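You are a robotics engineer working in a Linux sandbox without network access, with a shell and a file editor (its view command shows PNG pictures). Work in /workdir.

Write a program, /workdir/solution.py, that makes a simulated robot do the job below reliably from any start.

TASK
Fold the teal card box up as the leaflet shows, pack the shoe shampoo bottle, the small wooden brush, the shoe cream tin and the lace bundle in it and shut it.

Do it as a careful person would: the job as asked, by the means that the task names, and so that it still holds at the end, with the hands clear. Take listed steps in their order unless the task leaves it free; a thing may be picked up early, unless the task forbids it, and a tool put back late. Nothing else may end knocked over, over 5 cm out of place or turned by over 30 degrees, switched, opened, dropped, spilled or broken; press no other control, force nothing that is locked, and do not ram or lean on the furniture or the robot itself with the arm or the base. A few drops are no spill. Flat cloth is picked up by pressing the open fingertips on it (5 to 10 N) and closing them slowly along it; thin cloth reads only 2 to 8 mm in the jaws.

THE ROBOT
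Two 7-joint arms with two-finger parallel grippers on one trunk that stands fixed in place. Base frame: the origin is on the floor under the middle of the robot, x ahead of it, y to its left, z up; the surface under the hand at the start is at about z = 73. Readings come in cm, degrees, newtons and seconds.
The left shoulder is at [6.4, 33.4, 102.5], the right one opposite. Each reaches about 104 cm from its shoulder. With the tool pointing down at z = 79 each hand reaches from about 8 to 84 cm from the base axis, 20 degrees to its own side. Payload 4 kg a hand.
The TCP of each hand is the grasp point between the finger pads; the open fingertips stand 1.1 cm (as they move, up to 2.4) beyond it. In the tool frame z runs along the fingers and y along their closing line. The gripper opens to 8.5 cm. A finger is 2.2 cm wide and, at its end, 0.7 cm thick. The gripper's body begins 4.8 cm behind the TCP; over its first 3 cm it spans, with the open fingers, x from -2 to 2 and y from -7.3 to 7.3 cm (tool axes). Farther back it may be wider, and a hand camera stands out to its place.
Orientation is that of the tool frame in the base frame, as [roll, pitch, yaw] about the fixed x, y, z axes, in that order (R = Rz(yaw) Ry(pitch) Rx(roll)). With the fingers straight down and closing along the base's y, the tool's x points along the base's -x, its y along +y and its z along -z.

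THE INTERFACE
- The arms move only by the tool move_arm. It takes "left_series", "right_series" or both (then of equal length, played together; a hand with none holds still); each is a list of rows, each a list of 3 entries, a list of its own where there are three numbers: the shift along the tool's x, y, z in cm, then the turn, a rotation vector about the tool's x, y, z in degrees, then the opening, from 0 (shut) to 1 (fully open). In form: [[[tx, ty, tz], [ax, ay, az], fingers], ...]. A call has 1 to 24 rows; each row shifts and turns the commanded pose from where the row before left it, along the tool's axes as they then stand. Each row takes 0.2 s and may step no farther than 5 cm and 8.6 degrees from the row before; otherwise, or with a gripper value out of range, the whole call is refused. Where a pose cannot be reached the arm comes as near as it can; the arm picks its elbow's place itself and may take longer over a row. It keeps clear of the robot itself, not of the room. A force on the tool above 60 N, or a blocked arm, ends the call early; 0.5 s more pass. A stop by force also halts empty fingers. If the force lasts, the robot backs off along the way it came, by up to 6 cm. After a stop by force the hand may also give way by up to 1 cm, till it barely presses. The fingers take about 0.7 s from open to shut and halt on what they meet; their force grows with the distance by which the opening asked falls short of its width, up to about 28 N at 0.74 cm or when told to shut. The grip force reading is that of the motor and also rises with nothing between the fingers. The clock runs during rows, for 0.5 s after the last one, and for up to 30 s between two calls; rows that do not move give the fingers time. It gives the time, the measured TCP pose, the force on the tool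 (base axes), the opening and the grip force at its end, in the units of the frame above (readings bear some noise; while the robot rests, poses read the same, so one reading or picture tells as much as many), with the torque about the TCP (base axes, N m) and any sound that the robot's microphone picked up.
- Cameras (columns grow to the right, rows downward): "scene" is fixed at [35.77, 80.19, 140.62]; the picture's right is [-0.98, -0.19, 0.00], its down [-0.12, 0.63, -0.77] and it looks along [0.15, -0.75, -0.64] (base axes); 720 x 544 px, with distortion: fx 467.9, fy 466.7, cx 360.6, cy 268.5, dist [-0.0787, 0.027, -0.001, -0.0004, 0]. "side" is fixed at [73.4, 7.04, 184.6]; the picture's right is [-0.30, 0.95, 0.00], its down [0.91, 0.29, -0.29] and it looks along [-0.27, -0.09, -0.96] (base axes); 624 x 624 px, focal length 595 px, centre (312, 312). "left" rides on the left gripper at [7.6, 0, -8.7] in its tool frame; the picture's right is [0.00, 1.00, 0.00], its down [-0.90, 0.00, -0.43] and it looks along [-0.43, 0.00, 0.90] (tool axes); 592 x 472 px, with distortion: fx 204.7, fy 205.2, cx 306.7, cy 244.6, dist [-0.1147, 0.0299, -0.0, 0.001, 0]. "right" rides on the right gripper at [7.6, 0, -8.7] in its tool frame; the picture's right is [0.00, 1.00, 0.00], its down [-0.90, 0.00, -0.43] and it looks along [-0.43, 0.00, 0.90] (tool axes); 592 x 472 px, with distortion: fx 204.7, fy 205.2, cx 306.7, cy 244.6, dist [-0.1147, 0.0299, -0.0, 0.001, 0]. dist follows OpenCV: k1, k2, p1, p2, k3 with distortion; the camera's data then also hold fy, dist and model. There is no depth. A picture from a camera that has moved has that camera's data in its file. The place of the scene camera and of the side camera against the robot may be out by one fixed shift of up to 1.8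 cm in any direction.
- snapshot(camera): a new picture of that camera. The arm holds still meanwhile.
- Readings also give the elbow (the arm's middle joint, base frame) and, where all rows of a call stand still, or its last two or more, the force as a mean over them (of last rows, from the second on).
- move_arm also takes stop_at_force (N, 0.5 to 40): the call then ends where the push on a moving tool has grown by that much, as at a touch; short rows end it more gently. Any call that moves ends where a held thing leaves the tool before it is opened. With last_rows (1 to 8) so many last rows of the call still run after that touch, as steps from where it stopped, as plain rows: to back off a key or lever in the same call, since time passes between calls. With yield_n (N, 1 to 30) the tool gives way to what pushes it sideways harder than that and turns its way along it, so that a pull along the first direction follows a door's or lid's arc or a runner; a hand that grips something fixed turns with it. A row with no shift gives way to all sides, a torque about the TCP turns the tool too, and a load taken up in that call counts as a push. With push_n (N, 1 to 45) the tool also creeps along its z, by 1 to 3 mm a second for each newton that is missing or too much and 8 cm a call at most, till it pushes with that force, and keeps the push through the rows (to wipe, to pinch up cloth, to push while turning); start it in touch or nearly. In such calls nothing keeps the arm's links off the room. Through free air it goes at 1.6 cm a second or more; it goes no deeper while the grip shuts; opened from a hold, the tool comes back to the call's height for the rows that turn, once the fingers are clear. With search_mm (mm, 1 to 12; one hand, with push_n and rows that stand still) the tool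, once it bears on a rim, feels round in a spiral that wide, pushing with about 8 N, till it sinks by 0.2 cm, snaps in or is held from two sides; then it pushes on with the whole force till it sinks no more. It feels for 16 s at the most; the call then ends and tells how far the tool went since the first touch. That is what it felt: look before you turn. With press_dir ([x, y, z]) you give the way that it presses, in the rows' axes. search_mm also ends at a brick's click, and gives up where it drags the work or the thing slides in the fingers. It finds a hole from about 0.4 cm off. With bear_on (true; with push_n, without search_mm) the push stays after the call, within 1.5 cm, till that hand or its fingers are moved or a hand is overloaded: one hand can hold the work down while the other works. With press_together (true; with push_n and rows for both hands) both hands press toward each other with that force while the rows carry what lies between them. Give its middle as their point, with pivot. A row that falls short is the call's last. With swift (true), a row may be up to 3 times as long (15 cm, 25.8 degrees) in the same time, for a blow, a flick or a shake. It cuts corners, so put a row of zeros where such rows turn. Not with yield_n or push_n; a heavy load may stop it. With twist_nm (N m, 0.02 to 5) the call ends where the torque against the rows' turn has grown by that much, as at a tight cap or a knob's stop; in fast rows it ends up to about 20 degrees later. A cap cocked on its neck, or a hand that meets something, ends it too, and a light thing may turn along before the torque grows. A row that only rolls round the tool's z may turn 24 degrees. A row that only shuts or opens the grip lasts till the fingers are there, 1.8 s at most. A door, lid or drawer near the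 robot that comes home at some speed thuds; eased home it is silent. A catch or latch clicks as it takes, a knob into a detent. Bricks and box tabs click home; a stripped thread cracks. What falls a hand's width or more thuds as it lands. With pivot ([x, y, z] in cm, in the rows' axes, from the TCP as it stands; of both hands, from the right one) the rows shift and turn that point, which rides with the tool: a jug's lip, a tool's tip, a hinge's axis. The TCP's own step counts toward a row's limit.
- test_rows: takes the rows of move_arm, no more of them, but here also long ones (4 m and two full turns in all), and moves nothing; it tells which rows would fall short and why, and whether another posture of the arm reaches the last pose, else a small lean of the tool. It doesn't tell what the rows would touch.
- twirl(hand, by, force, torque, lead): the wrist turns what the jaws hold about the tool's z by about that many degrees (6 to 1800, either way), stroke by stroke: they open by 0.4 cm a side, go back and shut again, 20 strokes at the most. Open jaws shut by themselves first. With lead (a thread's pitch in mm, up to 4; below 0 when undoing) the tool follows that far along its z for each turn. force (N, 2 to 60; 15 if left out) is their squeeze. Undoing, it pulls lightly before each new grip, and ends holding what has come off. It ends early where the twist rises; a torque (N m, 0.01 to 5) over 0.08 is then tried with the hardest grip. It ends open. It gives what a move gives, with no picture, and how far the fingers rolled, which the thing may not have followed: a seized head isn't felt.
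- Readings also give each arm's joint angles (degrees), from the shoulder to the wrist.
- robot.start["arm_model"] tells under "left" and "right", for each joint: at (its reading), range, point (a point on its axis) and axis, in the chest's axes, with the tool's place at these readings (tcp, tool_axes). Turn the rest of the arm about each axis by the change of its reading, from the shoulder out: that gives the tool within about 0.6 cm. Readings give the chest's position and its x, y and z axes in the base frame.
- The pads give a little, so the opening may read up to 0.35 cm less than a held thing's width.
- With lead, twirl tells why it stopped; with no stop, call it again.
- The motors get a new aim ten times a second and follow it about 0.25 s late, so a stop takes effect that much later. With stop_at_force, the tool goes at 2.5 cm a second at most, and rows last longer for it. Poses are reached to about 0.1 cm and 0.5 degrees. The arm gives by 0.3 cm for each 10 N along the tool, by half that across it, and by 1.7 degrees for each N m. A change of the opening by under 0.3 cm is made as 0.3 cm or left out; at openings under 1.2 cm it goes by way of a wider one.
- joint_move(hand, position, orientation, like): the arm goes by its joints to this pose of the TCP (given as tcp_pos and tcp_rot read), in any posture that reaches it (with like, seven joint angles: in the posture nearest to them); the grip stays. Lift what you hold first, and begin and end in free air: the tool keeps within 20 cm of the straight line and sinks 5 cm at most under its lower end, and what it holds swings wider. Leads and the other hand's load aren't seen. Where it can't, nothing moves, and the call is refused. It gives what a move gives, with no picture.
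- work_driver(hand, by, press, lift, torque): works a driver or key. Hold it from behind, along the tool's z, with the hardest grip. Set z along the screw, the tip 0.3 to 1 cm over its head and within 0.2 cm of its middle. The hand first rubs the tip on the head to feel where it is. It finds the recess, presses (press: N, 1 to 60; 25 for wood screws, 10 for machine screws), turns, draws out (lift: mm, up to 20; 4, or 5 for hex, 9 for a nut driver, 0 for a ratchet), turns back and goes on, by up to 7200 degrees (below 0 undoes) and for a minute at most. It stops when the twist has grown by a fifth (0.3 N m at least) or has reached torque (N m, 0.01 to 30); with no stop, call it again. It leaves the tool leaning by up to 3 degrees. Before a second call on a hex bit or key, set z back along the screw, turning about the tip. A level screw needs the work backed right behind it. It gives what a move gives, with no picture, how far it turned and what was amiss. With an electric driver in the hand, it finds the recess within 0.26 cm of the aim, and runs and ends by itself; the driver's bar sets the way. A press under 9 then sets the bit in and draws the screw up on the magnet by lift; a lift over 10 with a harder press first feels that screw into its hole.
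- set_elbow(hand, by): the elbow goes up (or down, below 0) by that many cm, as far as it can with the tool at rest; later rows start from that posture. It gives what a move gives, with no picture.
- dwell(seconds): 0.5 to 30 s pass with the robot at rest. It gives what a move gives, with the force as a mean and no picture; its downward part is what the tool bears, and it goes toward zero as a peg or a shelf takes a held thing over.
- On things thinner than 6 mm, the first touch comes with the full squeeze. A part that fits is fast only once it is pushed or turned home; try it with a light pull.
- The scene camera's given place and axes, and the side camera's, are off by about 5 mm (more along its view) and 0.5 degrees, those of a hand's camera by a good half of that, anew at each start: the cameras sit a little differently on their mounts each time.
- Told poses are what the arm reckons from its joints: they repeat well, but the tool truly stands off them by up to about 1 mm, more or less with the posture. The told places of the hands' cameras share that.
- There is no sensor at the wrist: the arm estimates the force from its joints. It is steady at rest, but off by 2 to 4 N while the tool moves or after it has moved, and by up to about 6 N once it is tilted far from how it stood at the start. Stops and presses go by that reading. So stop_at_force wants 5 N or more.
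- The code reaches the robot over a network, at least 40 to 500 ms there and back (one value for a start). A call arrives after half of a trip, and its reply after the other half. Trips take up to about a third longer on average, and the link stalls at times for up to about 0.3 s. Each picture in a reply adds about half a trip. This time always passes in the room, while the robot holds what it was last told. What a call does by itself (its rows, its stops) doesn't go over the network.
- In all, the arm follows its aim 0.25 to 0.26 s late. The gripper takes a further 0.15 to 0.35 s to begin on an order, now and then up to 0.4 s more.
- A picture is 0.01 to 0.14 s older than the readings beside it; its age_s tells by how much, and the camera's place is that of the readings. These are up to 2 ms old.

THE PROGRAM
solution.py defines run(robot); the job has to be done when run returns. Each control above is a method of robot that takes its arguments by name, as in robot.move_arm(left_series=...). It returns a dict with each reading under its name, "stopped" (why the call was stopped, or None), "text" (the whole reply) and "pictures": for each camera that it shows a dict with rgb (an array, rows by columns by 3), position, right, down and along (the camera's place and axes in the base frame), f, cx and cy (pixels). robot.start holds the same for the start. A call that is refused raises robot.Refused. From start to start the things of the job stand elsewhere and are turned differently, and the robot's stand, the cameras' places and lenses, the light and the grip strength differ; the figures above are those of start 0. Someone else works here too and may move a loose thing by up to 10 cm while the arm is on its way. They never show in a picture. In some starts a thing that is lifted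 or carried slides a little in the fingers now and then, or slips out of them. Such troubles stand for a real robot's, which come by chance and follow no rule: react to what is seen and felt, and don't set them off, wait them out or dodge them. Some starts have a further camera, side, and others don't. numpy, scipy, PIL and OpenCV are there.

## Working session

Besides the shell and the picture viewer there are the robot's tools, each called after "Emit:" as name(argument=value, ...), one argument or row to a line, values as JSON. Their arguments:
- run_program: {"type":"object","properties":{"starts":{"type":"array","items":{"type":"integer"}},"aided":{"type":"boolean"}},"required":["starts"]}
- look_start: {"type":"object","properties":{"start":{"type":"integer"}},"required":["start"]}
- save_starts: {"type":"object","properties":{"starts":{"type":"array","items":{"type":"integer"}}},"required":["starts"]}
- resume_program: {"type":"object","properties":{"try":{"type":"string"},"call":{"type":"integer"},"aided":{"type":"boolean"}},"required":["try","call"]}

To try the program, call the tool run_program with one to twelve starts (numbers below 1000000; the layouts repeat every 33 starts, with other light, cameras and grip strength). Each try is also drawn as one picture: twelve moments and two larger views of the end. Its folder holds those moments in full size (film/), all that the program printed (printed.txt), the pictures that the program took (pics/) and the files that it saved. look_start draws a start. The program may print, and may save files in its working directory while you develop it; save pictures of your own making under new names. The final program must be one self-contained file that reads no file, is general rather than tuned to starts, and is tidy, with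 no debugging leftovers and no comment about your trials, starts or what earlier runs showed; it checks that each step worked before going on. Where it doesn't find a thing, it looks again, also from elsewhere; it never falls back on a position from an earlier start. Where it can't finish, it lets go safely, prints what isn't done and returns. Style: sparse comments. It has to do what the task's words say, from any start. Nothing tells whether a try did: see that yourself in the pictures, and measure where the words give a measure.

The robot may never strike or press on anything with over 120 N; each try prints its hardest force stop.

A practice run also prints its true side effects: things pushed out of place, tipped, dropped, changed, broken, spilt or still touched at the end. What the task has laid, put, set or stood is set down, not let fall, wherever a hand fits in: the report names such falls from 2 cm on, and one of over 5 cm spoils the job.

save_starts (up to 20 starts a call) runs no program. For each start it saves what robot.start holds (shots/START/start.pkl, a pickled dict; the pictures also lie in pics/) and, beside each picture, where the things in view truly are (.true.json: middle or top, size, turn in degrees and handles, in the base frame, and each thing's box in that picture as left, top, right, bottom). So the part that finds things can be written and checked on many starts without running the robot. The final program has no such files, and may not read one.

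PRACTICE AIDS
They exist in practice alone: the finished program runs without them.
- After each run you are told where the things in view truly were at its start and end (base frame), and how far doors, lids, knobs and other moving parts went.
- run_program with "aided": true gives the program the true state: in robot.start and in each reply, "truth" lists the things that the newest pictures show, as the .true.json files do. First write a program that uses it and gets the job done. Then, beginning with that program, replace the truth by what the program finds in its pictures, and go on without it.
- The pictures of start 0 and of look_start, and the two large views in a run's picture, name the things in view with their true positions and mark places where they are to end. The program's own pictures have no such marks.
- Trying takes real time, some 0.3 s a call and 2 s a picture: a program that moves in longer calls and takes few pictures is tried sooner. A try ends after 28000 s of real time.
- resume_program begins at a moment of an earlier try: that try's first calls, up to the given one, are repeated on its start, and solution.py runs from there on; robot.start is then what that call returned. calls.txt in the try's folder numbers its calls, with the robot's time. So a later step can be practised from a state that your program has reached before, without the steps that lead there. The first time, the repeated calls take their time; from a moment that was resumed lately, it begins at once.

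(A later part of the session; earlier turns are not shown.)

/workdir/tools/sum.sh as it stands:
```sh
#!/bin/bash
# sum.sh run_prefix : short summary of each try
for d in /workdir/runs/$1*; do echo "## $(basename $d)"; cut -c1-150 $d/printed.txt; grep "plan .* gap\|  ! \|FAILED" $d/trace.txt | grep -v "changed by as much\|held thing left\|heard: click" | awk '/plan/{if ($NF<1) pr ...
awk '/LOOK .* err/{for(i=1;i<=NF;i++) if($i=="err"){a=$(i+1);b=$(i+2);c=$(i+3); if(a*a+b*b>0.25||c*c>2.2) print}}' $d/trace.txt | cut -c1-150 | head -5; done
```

Emit:
run_program(
  starts=[41,60,38,39],
  aided=true,
)

```text
start 41: the program ran to its end; ended at 677 s after 372 calls; force stops 0; side effects: none; picture: runs/050_start41/film.png
truly, at the start (base frame, cm): teal card box middle [63.8, 22.0, 73.1], turned 12.0 degrees; shoe shampoo bottle middle [80.7, -25.9, 74.4], turned -94.0 degrees; teal card box inside top [63.7, 22.1, 73.3], turned 12.0 degrees; small wooden brush middle [74.2, -25.3, 74.5], turned -99.0 degrees; shoe cream tin middle [67.2, -24.6, 74.4], turned -96.0 degrees; lace bundle middle [60.3, -23.9, 74.3], turned -92.0 degrees; teal card box left side middle [51.0, 19.2, 73.1], turned to 0.0 degrees (shut 90.0, open 0.0); teal card box left front ear middle [53.5, 7.7, 73.1], turned to -0.0 degrees (shut 90.0, open 0.0); teal card box left back ear middle [48.5, 30.7, 73.1], turned to 0.0 degrees (shut 90.0, open 0.0); teal card box front wall middle [66.3, 10.2, 73.1], turned to -0.0 degrees (shut 90.0, open 0.0); teal card box back wall middle [61.2, 33.8, 73.1], turned to -0.0 degrees (shut 90.0, open 0.0); teal card box wall top middle [67.0, 7.0, 73.1], turned to -0.0 degrees (shut 90.0, open 0.0); teal card box inner wall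 middle [67.7, 3.9, 73.1], turned to 0.0 degrees (shut 90.0, open 0.0); teal card box left lid wing middle [47.0, 42.9, 73.1], turned to 0.0 degrees (shut 90.0, open 0.0); teal card box right side middle [76.5, 24.8, 73.1], turned to 0.0 degrees (shut 90.0, open 0.0); teal card box lid middle [58.8, 45.1, 73.1], turned to 0.0 degrees (shut 90.0, open 0.0)
truly, at the end (base frame, cm): teal card box middle [55.1, 3.3, 73.1], turned 2.0 degrees; shoe shampoo bottle middle [49.5, 1.0, 74.3], turned -88.0 degrees; teal card box inside top [55.1, 3.5, 73.3], turned 2.0 degrees; small wooden brush middle [60.8, 2.0, 74.4], turned -89.0 degrees; shoe cream tin middle [54.9, 8.6, 74.3], turned -12.0 degrees; lace bundle middle [55.3, 0.7, 74.2], turned -89.0 degrees; teal card box wall top middle [55.3, -5.6, 79.0], turned to 79.0 degrees (shut 90.0, open 0.0); teal card box left front ear middle [48.1, -5.7, 76.1], turned to 89.6 degrees (shut 90.0, open 0.0); teal card box front wall middle [55.3, -5.9, 76.1], turned to 89.6 degrees (shut 90.0, open 0.0); teal card box inner wall middle [55.3, -5.2, 76.2], turned to 100.1 degrees (shut 90.0, open 0.0); teal card box lid flap middle [55.3, -4.8, 76.2], turned to 89.1 degrees (shut 90.0, open 0.0); teal card box right front ear middle [62.6, -5.4, 76.1], turned to 89.6 degrees (shut 90.0, open 0.0); teal card box lid middle [55.1, 3.8, 78.8], turned to 91.1 degrees (shut 90.0, open 0.0); teal card box left lid wing middle [45.6, 3.2, 76.5], turned to 94.4 degrees (shut 90.0, open 0.0); teal card box left side middle [44.9, 3.0, 76.1], turned to 89.3 degrees (shut 90.0, open 0.0); cream goods tray middle [71.3, -25.0, 73.6], turned -96.0 degrees
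truly, parts that move: teal card box left side turns from 90 (shut) to 0 (open) degrees: 0 at the start, -0.4 to 150.5 on the way, 89.3 at the end; teal card box left front ear turns from 90 (shut) to 0 (open) degrees: -0 at the start, -43.4 to 150 on the way, 89.6 at the end; teal card box left back ear turns from 90 (shut) to 0 (open) degrees: 0 at the start, -43.4 to 149.5 on the way, 89.6 at the end; teal card box front wall turns from 90 (shut) to 0 (open) degrees: -0 at the start, -0.9 to 90.5 on the way, 89.6 at the end; teal card box back wall turns from 90 (shut) to 0 (open) degrees: -0 at the start, -1.9 to 90.4 on the way, 89.9 at the end; teal card box wall top turns from 90 (shut) to 0 (open) degrees: -0 at the start, -0.7 to 80.9 on the way, 79 at the end; teal card box inner wall turns from 90 (shut) to 0 (open) degrees: 0 at the start, 0 to 126 on the way, 100.1 at the end; teal card box left lid wing turns from 90 (shut) to 0 (open) degrees: 0 at the start, -2 to 160.2 on the way, 94.4 at the end
end 370 672.2 []

start 60: the program ran to its end; ended at 795 s after 384 calls; force stops 0; side effects: none; picture: runs/050_start60/film.png
truly, at the start (base frame, cm): teal card box middle [62.0, 26.7, 73.1], turned 147.0 degrees; shoe shampoo bottle middle [82.4, -44.4, 74.4], turned -165.0 degrees; teal card box inside top [61.9, 26.6, 73.3], turned 147.0 degrees; small wooden brush middle [80.9, -37.9, 74.5], turned -170.0 degrees; shoe cream tin middle [79.3, -31.1, 74.4], turned -167.0 degrees; lace bundle middle [77.8, -24.4, 74.3], turned -163.0 degrees; teal card box right lid wing middle [39.0, 13.0, 73.1], turned to 0.0 degrees (shut 90.0, open 0.0); teal card box lid middle [49.3, 6.8, 73.1], turned to -0.0 degrees (shut 90.0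, open 0.0); teal card box back wall middle [55.5, 16.5, 73.1], turned to -0.0 degrees (shut 90.0, open 0.0); teal card box right back ear middle [44.7, 23.9, 73.1], turned to 0.0 degrees (shut 90.0, open 0.0); teal card box lid flap middle [43.3, -2.5, 73.1], turned to 0.0 degrees (shut 90.0, open 0.0); teal card box left lid wing middle [59.1, 0.0, 73.1], turned to 0.0 degrees (shut 90.0, open 0.0); teal card box left back ear middle [66.6, 9.8, 73.1], turned to 0.0 degrees (shut 90.0, open 0.0); teal card box right side middle [51.0, 33.8, 73.1], turned to 0.0 degrees (shut 90.0, open 0.0); teal card box left side middle [73.0, 19.6, 73.1], turned to -0.0 degrees (shut 90.0, open 0.0)
truly, at the end (base frame, cm): teal card box middle [53.5, 2.3, 73.1], turned 0.0 degrees; shoe shampoo bottle middle [48.2, 0.3, 74.3], turned -89.0 degrees; teal card box inside top [53.5, 2.5, 73.3], turned 0.0 degrees; small wooden brush middle [59.7, 0.5, 74.4], turned -91.0 degrees; shoe cream tin middle [53.7, 7.4, 74.3], turned -80.0 degrees; lace bundle middle [53.8, -0.7, 74.2], turned -89.0 degrees; teal card box wall top middle [53.5, -6.5, 79.0], turned to 78.9 degrees (shut 90.0, open 0.0); teal card box left front ear middle [46.2, -6.5, 76.1], turned to 89.6 degrees (shut 90.0, open 0.0); teal card box front wall middle [53.5, -6.8, 76.1], turned to 89.6 degrees (shut 90.0, open 0.0); teal card box inner wall middle [53.5, -6.1, 76.2], turned to 100.3 degrees (shut 90.0, open 0.0); teal card box lid flap middle [53.5, -5.8, 76.3], turned to 89.4 degrees (shut 90.0, open 0.0); teal card box lid middle [53.5, 2.8, 78.8], turned to 90.8 degrees (shut 90.0, open 0.0); teal card box left lid wing middle [44.0, 2.6, 76.6], turned to 95.0 degrees (shut 90.0, open 0.0); teal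 card box left side middle [43.4, 2.4, 76.1], turned to 89.3 degrees (shut 90.0, open 0.0); teal card box right lid wing middle [63.1, 2.4, 76.6], turned to 94.6 degrees (shut 90.0, open 0.0); teal card box right side middle [63.7, 2.3, 76.1], turned to 89.3 degrees (shut 90.0, open 0.0)
truly, parts that move: teal card box right lid wing turns from 90 (shut) to 0 (open) degrees: 0 at the start, 0 to 159.9 on the way, 94.6 at the end; teal card box lid turns from 90 (shut) to 0 (open) degrees: -0 at the start, -1 to 90.8 on the way, 90.8 at the end; teal card box back wall turns from 90 (shut) to 0 (open) degrees: -0 at the start, -3 to 90.4 on the way, 90 at the end; teal card box right back ear turns from 90 (shut) to 0 (open) degrees: 0 at the start, -50.8 to 150.4 on the way, 89.9 at the end; teal card box lid flap turns from 90 (shut) to 0 (open) degrees: 0 at the start, 0 to 103.9 on the way, 89.4 at the end; teal card box left lid wing turns from 90 (shut) to 0 (open) degrees: 0 at the start, -3.2 to 160.7 on the way, 95 at the end; teal card box left back ear turns from 90 (shut) to 0 (open) degrees: 0 at the start, -42.3 to 150 on the way, 89.6 at the end; teal card box right side turns from 90 (shut) to 0 (open) degrees: 0 at the start, -2.5 to 152.6 on the way, 89.3 at the end
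end 382 789.5 []

start 38: the program ran to its end; ended at 706 s after 372 calls; force stops 0; side effects: none; picture: runs/050_start38/film.png
truly, at the start (base frame, cm): teal card box middle [49.9, 19.0, 73.1], turned -166.0 degrees; shoe shampoo bottle middle [40.1, -25.4, 74.4], turned 70.0 degrees; teal card box inside top [49.9, 18.9, 73.3], turned -166.0 degrees; small wooden brush middle [46.2, -27.8, 74.5], turned 65.0 degrees; shoe cream tin middle [52.7, -30.5, 74.4], turned 68.0 degrees; lace bundle middle [59.1, -33.1, 74.3], turned 72.0 degrees; teal card box right back ear middle [40.0, 4.5, 73.1], turned to 0.0 degrees (shut 90.0, open 0.0); teal card box back wall middle [52.7, 7.3, 73.1], turned to -0.0 degrees (shut 90.0, open 0.0); teal card box right lid wing middle [43.9, -7.1, 73.1], turned to 0.0 degrees (shut 90.0, open 0.0); teal card box lid middle [55.4, -3.9, 73.1], turned to 0.0 degrees (shut 90.0, open 0.0); teal card box right side middle [37.2, 16.0, 73.1], turned to 0.0 degrees (shut 90.0, open 0.0); cream goods tray middle [49.4, -29.1, 73.6], turned 68.0 degrees; teal card box left back ear middle [65.3, 10.7, 73.1], turned to 0.0 degrees (shut 90.0, open 0.0); teal card box left lid wing middle [67.2, -1.5, 73.1], turned to 0.0 degrees (shut 90.0, open 0.0); teal card box lid flap middle [58.1, -14.7, 73.1], turned to 0.0 degrees (shut 90.0, open 0.0); teal card box left side middle [62.6, 22.1, 73.1], turned to 0.0 degrees (shut 90.0, open 0.0)
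truly, at the end (base frame, cm): teal card box middle [48.1, 3.2, 73.1], turned -1.0 degrees; shoe shampoo bottle middle [42.6, 3.1, 74.3], turned 89.0 degrees; teal card box inside top [48.1, 3.3, 73.3], turned -1.0 degrees; small wooden brush middle [53.8, 1.7, 74.4], turned 90.0 degrees; shoe cream tin middle [48.2, 8.8, 74.3], turned 154.0 degrees; lace bundle middle [48.1, 0.6, 74.2], turned 90.0 degrees; teal card box wall top middle [48.0, -5.7, 79.0], turned to 80.9 degrees (shut 90.0, open 0.0); teal card box left front ear middle [40.8, -5.6, 76.1], turned to 89.6 degrees (shut 90.0, open 0.0); teal card box front wall middle [48.0, -6.0, 76.1], turned to 89.6 degrees (shut 90.0, open 0.0); teal card box inner wall middle [48.0, -5.3, 76.2], turned to 98.3 degrees (shut 90.0, open 0.0); teal card box lid flap middle [48.0, -4.9, 76.1], turned to 88.9 degrees (shut 90.0, open 0.0); cream goods tray middle [50.1, -29.4, 73.6], turned 68.0 degrees; teal card box right front ear middle [55.2, -5.7, 76.1], turned to 89.6 degrees (shut 90.0, open 0.0); teal card box lid middle [48.1, 3.7, 78.8], turned to 91.3 degrees (shut 90.0, open 0.0); teal card box left lid wing middle [38.6, 3.5, 76.5], turned to 94.2 degrees (shut 90.0, open 0.0); teal card box left side middle [37.9, 3.3, 76.1], turned to 89.4 degrees (shut 90.0, open 0.0)
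truly, parts that move: teal card box right back ear turns from 90 (shut) to 0 (open) degrees: 0 at the start, -47.9 to 149.9 on the way, 89.9 at the end; teal card box back wall turns from 90 (shut) to 0 (open) degrees: -0 at the start, -3.1 to 90.4 on the way, 90.3 at the end; teal card box right lid wing turns from 90 (shut) to 0 (open) degrees: 0 at the start, 0 to 159.5 on the way, 94 at the end; teal card box lid turns from 90 (shut) to 0 (open) degrees: 0 at the start, -0.8 to 91.3 on the way, 91.3 at the end; teal card box right side turns from 90 (shut) to 0 (open) degrees: 0 at the start, 0 to 151.6 on the way, 89.4 at the end; teal card box left back ear turns from 90 (shut) to 0 (open) degrees: 0 at the start, -41.4 to 149.7 on the way, 89.6 at the end; teal card box left lid wing turns from 90 (shut) to 0 (open) degrees: 0 at the start, 0 to 159.6 on the way, 94.2 at the end; teal card box lid flap turns from 90 (shut) to 0 (open) degrees: 0 at the start, 0 to 104.9 on the way, 88.9 at the end
end 370 701.1 []

start 39: the program ran to its end; ended at 750 s after 412 calls; force stops 0; side effects: none; picture: runs/050_start39/film.png
truly, at the start (base frame, cm): teal card box middle [59.7, 19.5, 73.1], turned -164.0 degrees; shoe shampoo bottle middle [68.2, -28.4, 74.4], turned -100.0 degrees; teal card box inside top [59.7, 19.3, 73.3], turned -164.0 degrees; small wooden brush middle [61.8, -27.1, 74.5], turned -105.0 degrees; shoe cream tin middle [54.9, -25.7, 74.4], turned -102.0 degrees; lace bundle middle [48.1, -24.3, 74.3], turned -98.0 degrees; teal card box right side middle [47.1, 15.9, 73.1], turned to 0.0 degrees (shut 90.0, open 0.0); teal card box right front ear middle [43.9, 27.2, 73.1], turned to -0.0 degrees (shut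 90.0, open 0.0); teal card box front wall middle [56.4, 31.1, 73.1], turned to -0.0 degrees (shut 90.0, open 0.0); teal card box right back ear middle [50.4, 4.6, 73.1], turned to 0.0 degrees (shut 90.0, open 0.0); cream goods tray middle [58.4, -26.4, 73.6], turned -102.0 degrees; teal card box wall top middle [55.5, 34.2, 73.1], turned to -0.0 degrees (shut 90.0, open 0.0); teal card box back wall middle [63.0, 7.9, 73.1], turned to -0.0 degrees (shut 90.0, open 0.0); teal card box inner wall middle [54.6, 37.2, 73.1], turned to -0.0 degrees (shut 90.0, open 0.0); teal card box left side middle [72.2, 23.1, 73.1], turned to 0.0 degrees (shut 90.0, open 0.0); teal card box left front ear middle [69.0, 34.4, 73.1], turned to -0.0 degrees (shut 90.0, open 0.0)
truly, at the end (base frame, cm): teal card box middle [49.6, 2.7, 73.1], turned -2.0 degrees; shoe shampoo bottle middle [44.2, 0.5, 74.3], turned -91.0 degrees; teal card box inside top [49.6, 2.8, 73.3], turned -2.0 degrees; small wooden brush middle [55.4, 0.9, 74.4], turned -92.0 degrees; shoe cream tin middle [49.9, 7.9, 74.3], turned -22.0 degrees; lace bundle middle [49.8, 0.0, 74.2], turned -92.0 degrees; teal card box wall top middle [49.3, -6.2, 79.0], turned to 78.8 degrees (shut 90.0, open 0.0); teal card box front wall middle [49.3, -6.5, 76.1], turned to 89.6 degrees (shut 90.0, open 0.0); teal card box inner wall middle [49.3, -5.8, 76.2], turned to 100.4 degrees (shut 90.0, open 0.0); teal card box left front ear middle [42.1, -6.0, 76.1], turned to 89.6 degrees (shut 90.0, open 0.0); teal card box lid flap middle [49.3, -5.4, 76.3], turned to 87.0 degrees (shut 90.0, open 0.0); teal card box right front ear middle [56.5, -6.4, 76.1], turned to 89.6 degrees (shut 90.0, open 0.0); cream goods tray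 middle [58.4, -26.5, 73.6], turned -102.0 degrees; teal card box lid middle [49.6, 3.4, 78.8], turned to 92.9 degrees (shut 90.0, open 0.0); teal card box left lid wing middle [40.0, 3.3, 76.5], turned to 93.6 degrees (shut 90.0, open 0.0); teal card box left side middle [39.4, 2.9, 76.1], turned to 89.4 degrees (shut 90.0, open 0.0)
truly, parts that move: teal card box right side turns from 90 (shut) to 0 (open) degrees: 0 at the start, -0.1 to 151.9 on the way, 89.6 at the end; teal card box right front ear turns from 90 (shut) to 0 (open) degrees: -0 at the start, -48.2 to 149.9 on the way, 89.6 at the end; teal card box front wall turns from 90 (shut) to 0 (open) degrees: -0 at the start, -0 to 90.5 on the way, 89.6 at the end; teal card box right back ear turns from 90 (shut) to 0 (open) degrees: 0 at the start, -48.1 to 151.5 on the way, 89.5 at the end; teal card box wall top turns from 90 (shut) to 0 (open) degrees: -0 at the start, -0.1 to 80.7 on the way, 78.8 at the end; teal card box back wall turns from 90 (shut) to 0 (open) degrees: -0 at the start, -3.1 to 90.4 on the way, 87.4 at the end; teal card box inner wall turns from 90 (shut) to 0 (open) degrees: -0 at the start, -0 to 131.4 on the way, 100.4 at the end; teal card box left side turns from 90 (shut) to 0 (open) degrees: 0 at the start, 0 to 150.7 on the way, 89.4 at the end
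lock the front wall: the fingers find nothing to press on
end 410 745.3 ['lock the front wall']
```

```bash
cd /workdir; cp -r src dev/src_ctx5; tools/sum.sh 050 | grep -v "plan" | cut -c1-170; awk '/== lock the front/{p=1} /== move the box/{p=0} p' runs/050_start39/trace.txt | grep -v "pry:\|stand:\|withdraw\|inspect:" | cut -c1-150 | sed -n 11,70p
```

```text
## 050_start38
end 370 701.1 []
## 050_start39
lock the front wall: the fingers find nothing to press on
end 410 745.3 ['lock the front wall']
192 347 LOOK roll_front:1137 l seen 55 sh 0.57 wr 0.011 db 0.07 err 0.09 1.32 -0.2 lfe-5 rfe-4 FW+27 WT+20 IW+52 cpu0.1
## 050_start41
end 370 672.2 []
## 050_start60
end 382 789.5 []
164 298 roll_front:1149 l(0.1 -18.8 6.70|-2 -3 -2|w5.5)
166 305 roll_front:1150 l(0.1 -7.3 3.92|-0 -6 0|w4.1) lfe=90 rfe=90 FW=90 WT=11 IW=115
167 306 roll_front:1154 l(-0.1 -7.6 2.57|-4 -5 3|w3.6) IW=131
168 307 roll_front:1154 l(-0.0 -8.1 1.96|-3 -3 4|w2.7) WT=26 IW=130
169 308 roll_front:1154 l(-0.0 -8.5 1.88|-2 -2 4|w1.8) WT=40 IW=127 [52.5 23.6 73.1 y-179 t0]
170 310   ! stopped in row 5 (left hand): the held thing left the tool; the commanded pose is now the measured one
171 312 roll_front:1161 l(-1.8 -8.7 1.82|1 -3 1|w1.7) WT=47 IW=123 [53.1 23.7 73.1 y180 t0]
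172 314 roll_front:1163 r(4.7 -8.5 9.92|2 -2 -1|w0.0) elb[ 40.  37. 128.] [53.4 23.7 73.2 y-180 t0]
173 316 hold:860 r(4.8 -8.4 7.52|0 -1 0|w0.0)
174 317 hold:863 r(4.6 -8.7 6.51|4 5 18|w0.0) WT=48 BW=-2
175 318 hold:863 r(4.6 -8.8 6.37|7 7 26|w0.0) WT=61 IW=112 [53.4 23.8 73.6 y-180 t3]
176 319 hold:863 r(4.6 -8.5 3.46|1 3 -0|w0.0) WT=55 IW=119 BW=-0 [52.4 23.8 73.2 y173 t0]
177 321 hold:863 r(4.9 -8.6 2.89|-1 -1 0|w0.0) [52.0 23.8 73.2 y171 t0]
189 341   jm left [15.1, 25.9, -13.6, 96.4, 7.0, 58.6, -121.2]
190 343   jm right [5.7, 20.5, -16.5, 96.3, 6.4, 64.3, -23.9]
190 343 == lock the front wall 1 j3 [-14, -16]
191 347 roll_front:1137 l(0.0 -22.6 14.00|-1 -5 -1|w0.0) r(0.0 3.0 13.31|0 -1 0|w0.0)
192 347 LOOK roll_front:1137 l seen 55 sh 0.57 wr 0.011 db 0.07 err 0.09 1.32 -0.2 lfe-5 rfe-4 FW+27 WT+20 IW+52 cpu0.1
193 349 hold:860 r(0.0 3.0 1.93|1 -2 0|w0.0)
194 350 hold:863 r(-0.0 2.8 0.41|4 3 13|w0.0)
195 351 hold:863 r(-0.1 2.7 0.42|7 10 28|w0.0)
196 354 roll_front:1149 l(0.1 -18.6 6.86|-1 -3 -1|w5.5)
198 360 roll_front:1150 l(0.0 -6.9 4.37|0 1 8|w4.2) LS=90 RS=90 FW=82 WT=20 IW=107
199 362   ! stopped in row 4 (left hand): the held thing left the tool; the commanded pose is now the measured one
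200 364 roll_front:1154 l(-0.0 -7.5 2.41|-3 -1 0|w3.5) lfe=90 rfe=90 FW=88 WT=42 IW=110 [52.5 26.4 73.1 y169 t0]
201 365 roll_front:1154 l(-0.0 -8.1 1.71|-1 1 -0|w2.2) FW=90 WT=49 IW=122
202 366 roll_front:1154 l(-0.1 -8.3 1.60|-2 4 -3|w1.3) WT=54
203 368 roll_front:1161 l(-1.9 -8.4 1.79|3 3 1|w1.4)
204 370 roll_front:1163 r(5.0 -8.7 9.90|1 -1 0|w0.0) elb[ 40.  40. 126.] IW=120 [53.0 27.1 73.2 y169 t0]
205 372 hold:860 r(5.0 -8.6 7.40|1 -1 0|w0.0)
206 373 hold:863 r(5.0 -8.9 6.72|4 5 18|w0.0) BW=-2 [53.0 27.2 73.4 y169 t2]
207 374 hold:863 r(5.0 -9.2 6.64|5 9 27|w0.0) WT=59 IW=116 [53.0 27.2 73.9 y169 t5]
208 375 hold:863 r(5.0 -9.4 6.47|4 6 28|w0.0) WT=76 IW=104 [52.5 27.0 74.5 y166 t8]
209 376   ! heard: click, click
209 376 hold:863 r(5.0 -9.5 6.42|4 8 32|w0.0) WT=81 IW=100
210 381 roll_front:1168 r(-2.7 47.3 22.01|0 -0 1|w0.0) elb[ 40.  40. 126.] BW=-0 [52.5 27.0 73.2 y166 t0]
211 382 roll_front:1169 l(-2.1 -8.7 1.79|0 -2 1|w6.5)
212 384 roll_front:1170 l(-0.1 -6.2 14.90|-1 -4 -1|w0.0)
213 384 LOOK roll_front:1175 l seen 88 sh 0.66 wr 0.006 db 0.05 err 0.04 -0.03 -0.1 WT+4 IW-3 cpu0.1
```

```bash
cd /workdir; for s in 60 38; do awk '/== pack the shoe sh/{p=1} /== shut/{p=0} p' runs/050_start$s/trace.txt | grep "pick:\|SPOT\|==" | cut -c1-120 | awk '!/pick:/ || (++n%4>=0)' | head -24; done; for s in 41 60 38 39; do grep "shut:" runs/050_start$s/trace.txt | tail -10 | cut -d' ' -f4- | cut -c1-70 | sed -n '1p;3,7p;9,10p'; echo; done
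```

```text
288 597 == pack the shoe shampoo bottle 0 j3 [-39, -28]
291 603 SPOT bottle sc0.31 err(-0.9 -0.1 0) brush sc0.89 err(0.2 0.1 0) bundle sc0.33 err(0.1 -0.1 0) tin sc0.53 err(0.1
292 606 pick:1311 r(26.8 -47.5 10.99|2 -2 0|w5.3)
293 606 SPOT bottle sc0.49 err(-0.9 -0.0 0) cpu0.1
294 609 pick:1317 r(29.8 -46.7 3.47|2 0 1|w5.3)
295 611 pick:1318 r(29.7 -46.8 0.99|2 -2 0|w5.3)
296 613 pick:1319 r(29.7 -46.8 1.16|1 -1 1|w3.9)
305 628 SPOT bottle sc0.51 in(-5.2 -1.0) err(-0.9 0.1 -1) cpu0.1
305 628 == pack the small wooden brush 0 j3 [-39, -35]
307 634 pick:1311 r(24.2 -41.2 10.97|2 -1 1|w4.7)
308 634 SPOT brush sc0.87 err(0.2 0.1 0) cpu0.1
309 636 pick:1317 r(27.1 -40.7 3.48|2 -1 -1|w4.7)
310 638 pick:1318 r(27.1 -40.6 1.06|1 -1 2|w4.7)
311 640 pick:1319 r(27.1 -40.7 1.09|3 0 1|w3.2)
320 654 SPOT brush sc1.68 in(6.1 -1.8) err(0.1 -0.1 -1) cpu0.2
320 654 == pack the lace bundle 0 j3 [-39, -34]
322 660 pick:1311 r(21.3 -27.8 11.00|0 -1 -1|w4.3)
323 660 SPOT bundle sc0.43 err(0.1 0.1 -2) cpu0.2
324 662 pick:1317 r(24.2 -27.1 3.57|0 1 -0|w4.3)
325 664 pick:1318 r(24.2 -27.0 1.20|2 -1 0|w4.3)
326 667 pick:1319 r(24.2 -27.1 1.24|2 -1 1|w2.9)
335 681 SPOT bundle sc0.81 in(0.2 -3.0) err(0.1 -0.0 0) cpu0.2
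335 681 == pack the shoe cream tin 0 j3 [-39, -32]
337 687 pick:1311 r(22.7 -33.7 11.15|2 -1 0|w7.0)
276 534 == pack the shoe shampoo bottle 0 j3 [-39, -28]
279 540 SPOT bottle sc0.22 err(-1.2 -0.0 0) brush sc0.72 err(-0.3 -0.0 -1) bundle sc0.28 err(-0.2 -0.0 0) tin sc0.81 err
280 543 pick:1311 r(-9.1 -32.7 11.12|-1 -2 1|w5.3)
281 543 SPOT bottle sc0.58 err(-1.3 0.1 0) cpu0.1
282 544 pick:1317 r(-8.2 -30.0 3.44|1 -1 1|w5.3)
283 546 pick:1318 r(-8.2 -30.0 1.18|0 -1 2|w5.3)
284 548 pick:1319 r(-8.2 -29.9 1.20|1 0 3|w3.8)
293 559 SPOT bottle sc0.43 in(-5.5 -1.4) err(-1.3 -0.0 1) cpu0.1
293 559 == pack the small wooden brush 0 j3 [-39, -32]
295 563 pick:1311 r(-3.1 -34.3 11.43|0 -1 1|w4.7)
296 563 SPOT brush sc0.85 err(-0.3 0.1 -1) cpu0.2
297 565 pick:1317 r(-1.0 -32.0 3.83|1 -4 -1|w4.7)
298 567 pick:1318 r(-1.1 -32.0 1.41|0 -1 1|w4.7)
299 568 pick:1319 r(-1.1 -32.0 1.51|1 -1 1|w3.2)
308 580 SPOT brush sc1.64 in(5.6 -1.7) err(-0.3 0.1 0) cpu0.2
308 580 == pack the lace bundle 0 j3 [-38, -31]
310 584 pick:1311 r(10.4 -39.6 11.35|-0 -2 2|w4.3)
311 584 SPOT bundle sc0.25 err(-0.3 -0.0 0) cpu0.2
312 586 pick:1317 r(12.0 -37.1 3.76|0 -1 1|w4.3)
313 587 pick:1318 r(11.9 -37.1 1.40|-1 -1 3|w4.3)
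314 589 pick:1319 r(12.0 -37.2 1.52|0 -1 4|w2.8)
323 601 SPOT bundle sc0.89 in(0.0 -2.7) err(-0.3 0.1 0) cpu0.2
323 601 == pack the shoe cream tin 0 j3 [-38, -29]
325 606 pick:1311 r(1.7 -34.4 11.13|-1 -0 2|w6.9)
r(0.1 -16.4 8.75|-1 1 -0|w0.0)
l(0.0 6.1 6.28|-3 4 8|w8.2) LID=65 FL=99
l(0.1 5.8 5.81|-1 4 7|w8.2) LID=73 FL=104
r(-0.0 -13.3 7.22|-0 1 2|w0.0) FL=97
l(0.0 5.7 5.22|-2 2 4|w8.1) LID=83 FL=95 [55.1 3.3 73.1 y2 t0]
l(-0.0 11.5 17.63|-1 2 -0|w8.1)
r(0.0 -6.3 5.85|0 0 3|w0.0) LS=89 LID=91 FL=89
r(-0.0 -6.3 6.94|0 0 -1|w0.0)

r(0.0 -16.3 8.83|1 -0 -2|w0.0)
l(-0.0 6.2 6.38|-1 1 4|w8.3) LID=64 FL=98
l(-0.0 5.9 5.82|-2 0 3|w8.2) LID=73 FL=104
r(0.1 -13.2 7.36|-0 -2 -0|w0.0) FL=98
l(-0.1 5.7 5.19|-1 0 3|w8.1) LID=83 FL=96 [53.5 2.3 73.1 y0 t0]
l(-0.0 11.5 17.59|1 -3 -3|w8.0)
r(-0.0 -6.2 5.93|0 -0 4|w0.0) LID=90 FL=90
r(-0.0 -6.3 7.00|1 0 0|w0.0)

r(-0.1 -16.3 8.80|-1 -2 1|w0.0)
l(-0.0 6.2 6.16|-1 3 9|w8.1) LID=66 FL=101
l(-0.0 5.9 5.76|1 3 6|w8.1) LID=74 FL=105
r(-0.1 -13.2 7.27|1 -1 1|w0.0) FL=98
l(-0.0 5.7 5.16|2 2 4|w8.1) LID=83 FL=96 [48.1 3.2 73.1 y-1 t0]
l(-0.0 11.5 17.63|1 1 1|w8.0)
r(-0.0 -6.3 5.85|0 -2 2|w0.0) RS=89 LID=91 FL=89
r(-0.1 -6.3 6.92|-1 -3 -1|w0.0)

r(-0.0 -16.3 8.78|1 0 1|w0.0) [49.6 3.2 73.1 y-2 t0]
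l(0.0 6.2 6.26|-2 7 7|w8.2) LID=65 FL=100
l(-0.0 5.9 5.75|0 5 3|w8.1) LID=73 FL=105
r(-0.0 -13.3 7.32|-2 1 -0|w0.0) FL=98
l(-0.0 5.6 5.12|-0 4 1|w8.0) BW=89 LID=85 FL=93 [49.6 2.7 73.1 y-2 t0]
l(0.0 11.5 17.59|2 2 -2|w8.0) FL=92
r(-0.0 -6.3 5.89|-0 1 2|w0.0) LID=93 FL=87
r(-0.1 -6.2 6.97|-1 -0 -2|w0.0)
```

```bash
cd /workdir && wc -l src/*.py && cat dev/m2.py && cat dev/mk.py
```

```text
   67 src/a_head.py
   86 src/b_card.py
  247 src/c_view.py
   68 src/c_view2.py
  233 src/d_arms.py
  219 src/e_job.py
  336 src/f_fold.py
  197 src/g_pack.py
 1453 total


def run(robot):
    job = spied(robot, Packer)
    try:
        if not RESUME: job.survey()
        if job.box.folds['back'] < 20: job.fold()
        job.fill()
        job.close()
    except (Trouble, Enough) as e:
        print('GAVE UP', e)
    finish(job)
    job.leave(); job.arms.picture('scene'); log('END' + changes())
#!/usr/bin/env python3
"""mk.py main.py [run_folder call] -> solution.py with tracer"""
import sys,glob,pickle,base64,py_compile
s=''.join(open(f).read() for f in sorted(glob.glob('/workdir/src/[a-y]_*.py')))
first,res=0,''
if len(sys.argv)>2:
    first=int(sys.argv[3]); res=base64.b64encode(pickle.dumps(pickle.load(open(glob.glob('/workdir/runs/%s*/states.pkl'%sys.argv[2])[0],'rb'))[first])).decode()
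s+='FIRST=%d\nRESUME=%r\n'%(first,res)+open('/workdir/dev/trace.py').read()+open(sys.argv[1]).read()
open('/workdir/solution.py','w').write(s); py_compile.compile('/workdir/solution.py',doraise=True); print('built')
```

```bash
cd /workdir && cat src/a_head.py src/b_card.py
```

```text
"""Folds the teal card box, packs the four goods in it and shuts it."""
import math
import re
from functools import partial

import cv2
import numpy as np
from scipy.spatial.transform import Rotation

HANDS = ('left', 'right')
OTHER = {'left': 'right', 'right': 'left'}
SHOULDER = {'left': np.array([6.4, 33.4, 102.5]), 'right': np.array([6.4, -33.4, 102.5])}
FOLDED, STRETCHED = 25.4, 70.8
FULL = 8.5
TABLE = 73.0
UP = np.array([0.0, 0.0, 1.0])


class Trouble(Exception):
    pass


def sin(deg):
    return math.sin(math.radians(deg))


def cos(deg):
    return math.cos(math.radians(deg))


def wrap(deg):
    return (deg + 180.0) % 360.0 - 180.0


def turn(vector):
    return Rotation.from_rotvec(np.asarray(vector, float), degrees=True).as_matrix()


def rotvec(matrix):
    return Rotation.from_matrix(matrix).as_rotvec(degrees=True)


def way(deg):
    return np.array([cos(deg), sin(deg), 0.0])


class Frame:
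    """Level axes on the table."""

    def __init__(self, x, y, yaw):
        self.origin = np.array([x, y, TABLE], float)
        self.yaw = float(yaw)
        self.axes = turn([0, 0, yaw])

    def point(self, *p):
        return self.origin + self.axes @ np.array(p, float)

    def local(self, p):
        return (np.asarray(p, float) - self.origin) @ self.axes

    def pose(self, tip, heading, lean=(0.0, 0.0), width=0.0):
        return Pose(self.point(*tip), heading + self.yaw, self.axes[:2, :2] @ np.array(lean, float), width)

    def at(self, x, y, yaw):
        return Frame(*self.point(x, y, 0)[:2], self.yaw + yaw)


# The blank in its own axes: x across it, y from the front wall to the lid.
CARD = 0.3


class Panel:
    def __init__(self, parent, hinge, outward, outline):
        self.parent, self.outward = parent, outward
        self.hinge = np.array([*hinge, CARD / 2])
        corners = np.array(outline, float)
        if cv2.contourArea(corners.astype(np.float32), True) < 0:
            corners = corners[::-1]
        rim, out = [], []
        for a, b in zip(corners, np.roll(corners, -1, 0)):
            length = np.linalg.norm(b - a)
            count = max(1, round(length / 0.8))
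            rim += [a + (b - a) * (i + 0.5) / count for i in range(count)]
            out += [[(b - a)[1] / length, -(b - a)[0] / length, 0.0]] * count
        self.rim = np.c_[rim, np.full(len(rim), CARD / 2)]
        self.out = np.array(out)
        self.border = np.array([[*(a + (b - a) * k / 4), CARD / 2]
                                for a, b in zip(corners, np.roll(corners, -1, 0)) for k in range(4)])
        low, high = corners.min(0), corners.max(0)
        count = np.maximum(np.round((high - low) / 2.8), 1).astype(int)
        grid = (np.stack(np.meshgrid(*map(np.arange, count)), -1).reshape(-1, 2) + 0.5) * (high - low) / count + low
        inside = [p for p in grid if cv2.pointPolygonTest(corners.astype(np.float32), tuple(p), False) > 0]
        self.inside = np.c_[inside, np.full(len(inside), CARD / 2)]


def mirrored(half):
    return half + [(-x, y) for x, y in reversed(half)]


def cut_panels():
    panels = {
        'floor': Panel(None, (0, 0), 0, mirrored([(10.15, -9.16), (10.15, 9.15)])),
        'front': Panel('floor', (0, -9.16), -90, mirrored([(10.15, -9.16), (10.15, -14.97)])),
        'top': Panel('front', (0, -14.97), -90, mirrored([(9.8, -14.97), (9.8, -15.65)])),
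        'inner': Panel('top', (0, -15.65), -90, mirrored(
            [(9.8, -15.65), (9.5, -21.35), (7.3, -21.35), (7.1, -21.68), (4.1, -21.68), (3.9, -21.35)])),
        'back': Panel('floor', (0, 9.15), 90, mirrored([(10.15, 9.15), (10.15, 14.96)])),
        'lid': Panel('back', (0, 14.96), 90, mirrored([(9.7, 14.96), (9.7, 32.25)])),
        'flap': Panel('lid', (0, 32.25), 90, mirrored([(9.25, 32.25), (8.1, 37.5)]))}
    wing = [(9.7, 15.6), (11.4, 16.3), (12.6, 17.5), (13.8, 19.3), (14.8, 21.3), (14.8, 29.8), (9.7, 31.8)]
    ear = [(10.4, 8.82), (15.85, 8.82), (15.85, 12.8), (14.8, 14.85), (10.4, 14.85)]
    for s in (1, -1):
        panels['side', s] = Panel('floor', (s * 10.15, 0), 90 - s * 90,
                                  [(s * x, y) for x, y in ((10.15, -8.82), (15.95, -8.82), (15.95, 8.82), (10.15, 8.82))])
        panels['wing', s] = Panel('lid', (s * 9.7, 25.5), 90 - s * 90, [(s * x, y) for x, y in wing])
        for e in (1, -1):
            panels['ear', s, e] = Panel(('side', s), (s * 13, e * 8.82), e * 90, [(s * x, e * y) for x, y in ear])
    return panels


PANELS = cut_panels()


class Box(Frame):
    """Where the blank lies and how far each panel is folded up."""

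    def __init__(self, x, y, yaw, folds=None):
        super().__init__(x, y, yaw)
        self.folds = dict(folds or dict.fromkeys(PANELS, 0.0))

    def moved(self, x, y, yaw):
        return Box(x, y, yaw, self.folds)

    def crease(self, name):
        """Axes on a panel's crease, with x pointing out along the flat panel."""
        return self.at(*PANELS[name].hinge[:2], PANELS[name].outward)

    def placed(self):
        """For each panel the rotation and shift from the flat blank to the base frame."""
        out = {None: (self.axes, self.origin)}
        for name, panel in PANELS.items():
            axes, shift = out[panel.parent]
            if self.folds[name]:
                fold = turn(way(panel.outward - 90) * self.folds[name])
                axes, shift = axes @ fold, shift + axes @ (panel.hinge - fold @ panel.hinge)
            out[name] = axes, shift
        del out[None]
        return out

    def points(self, kind):
        return np.vstack([getattr(PANELS[name], kind) @ axes.T + shift for name, (axes, shift) in self.placed().items()])
```

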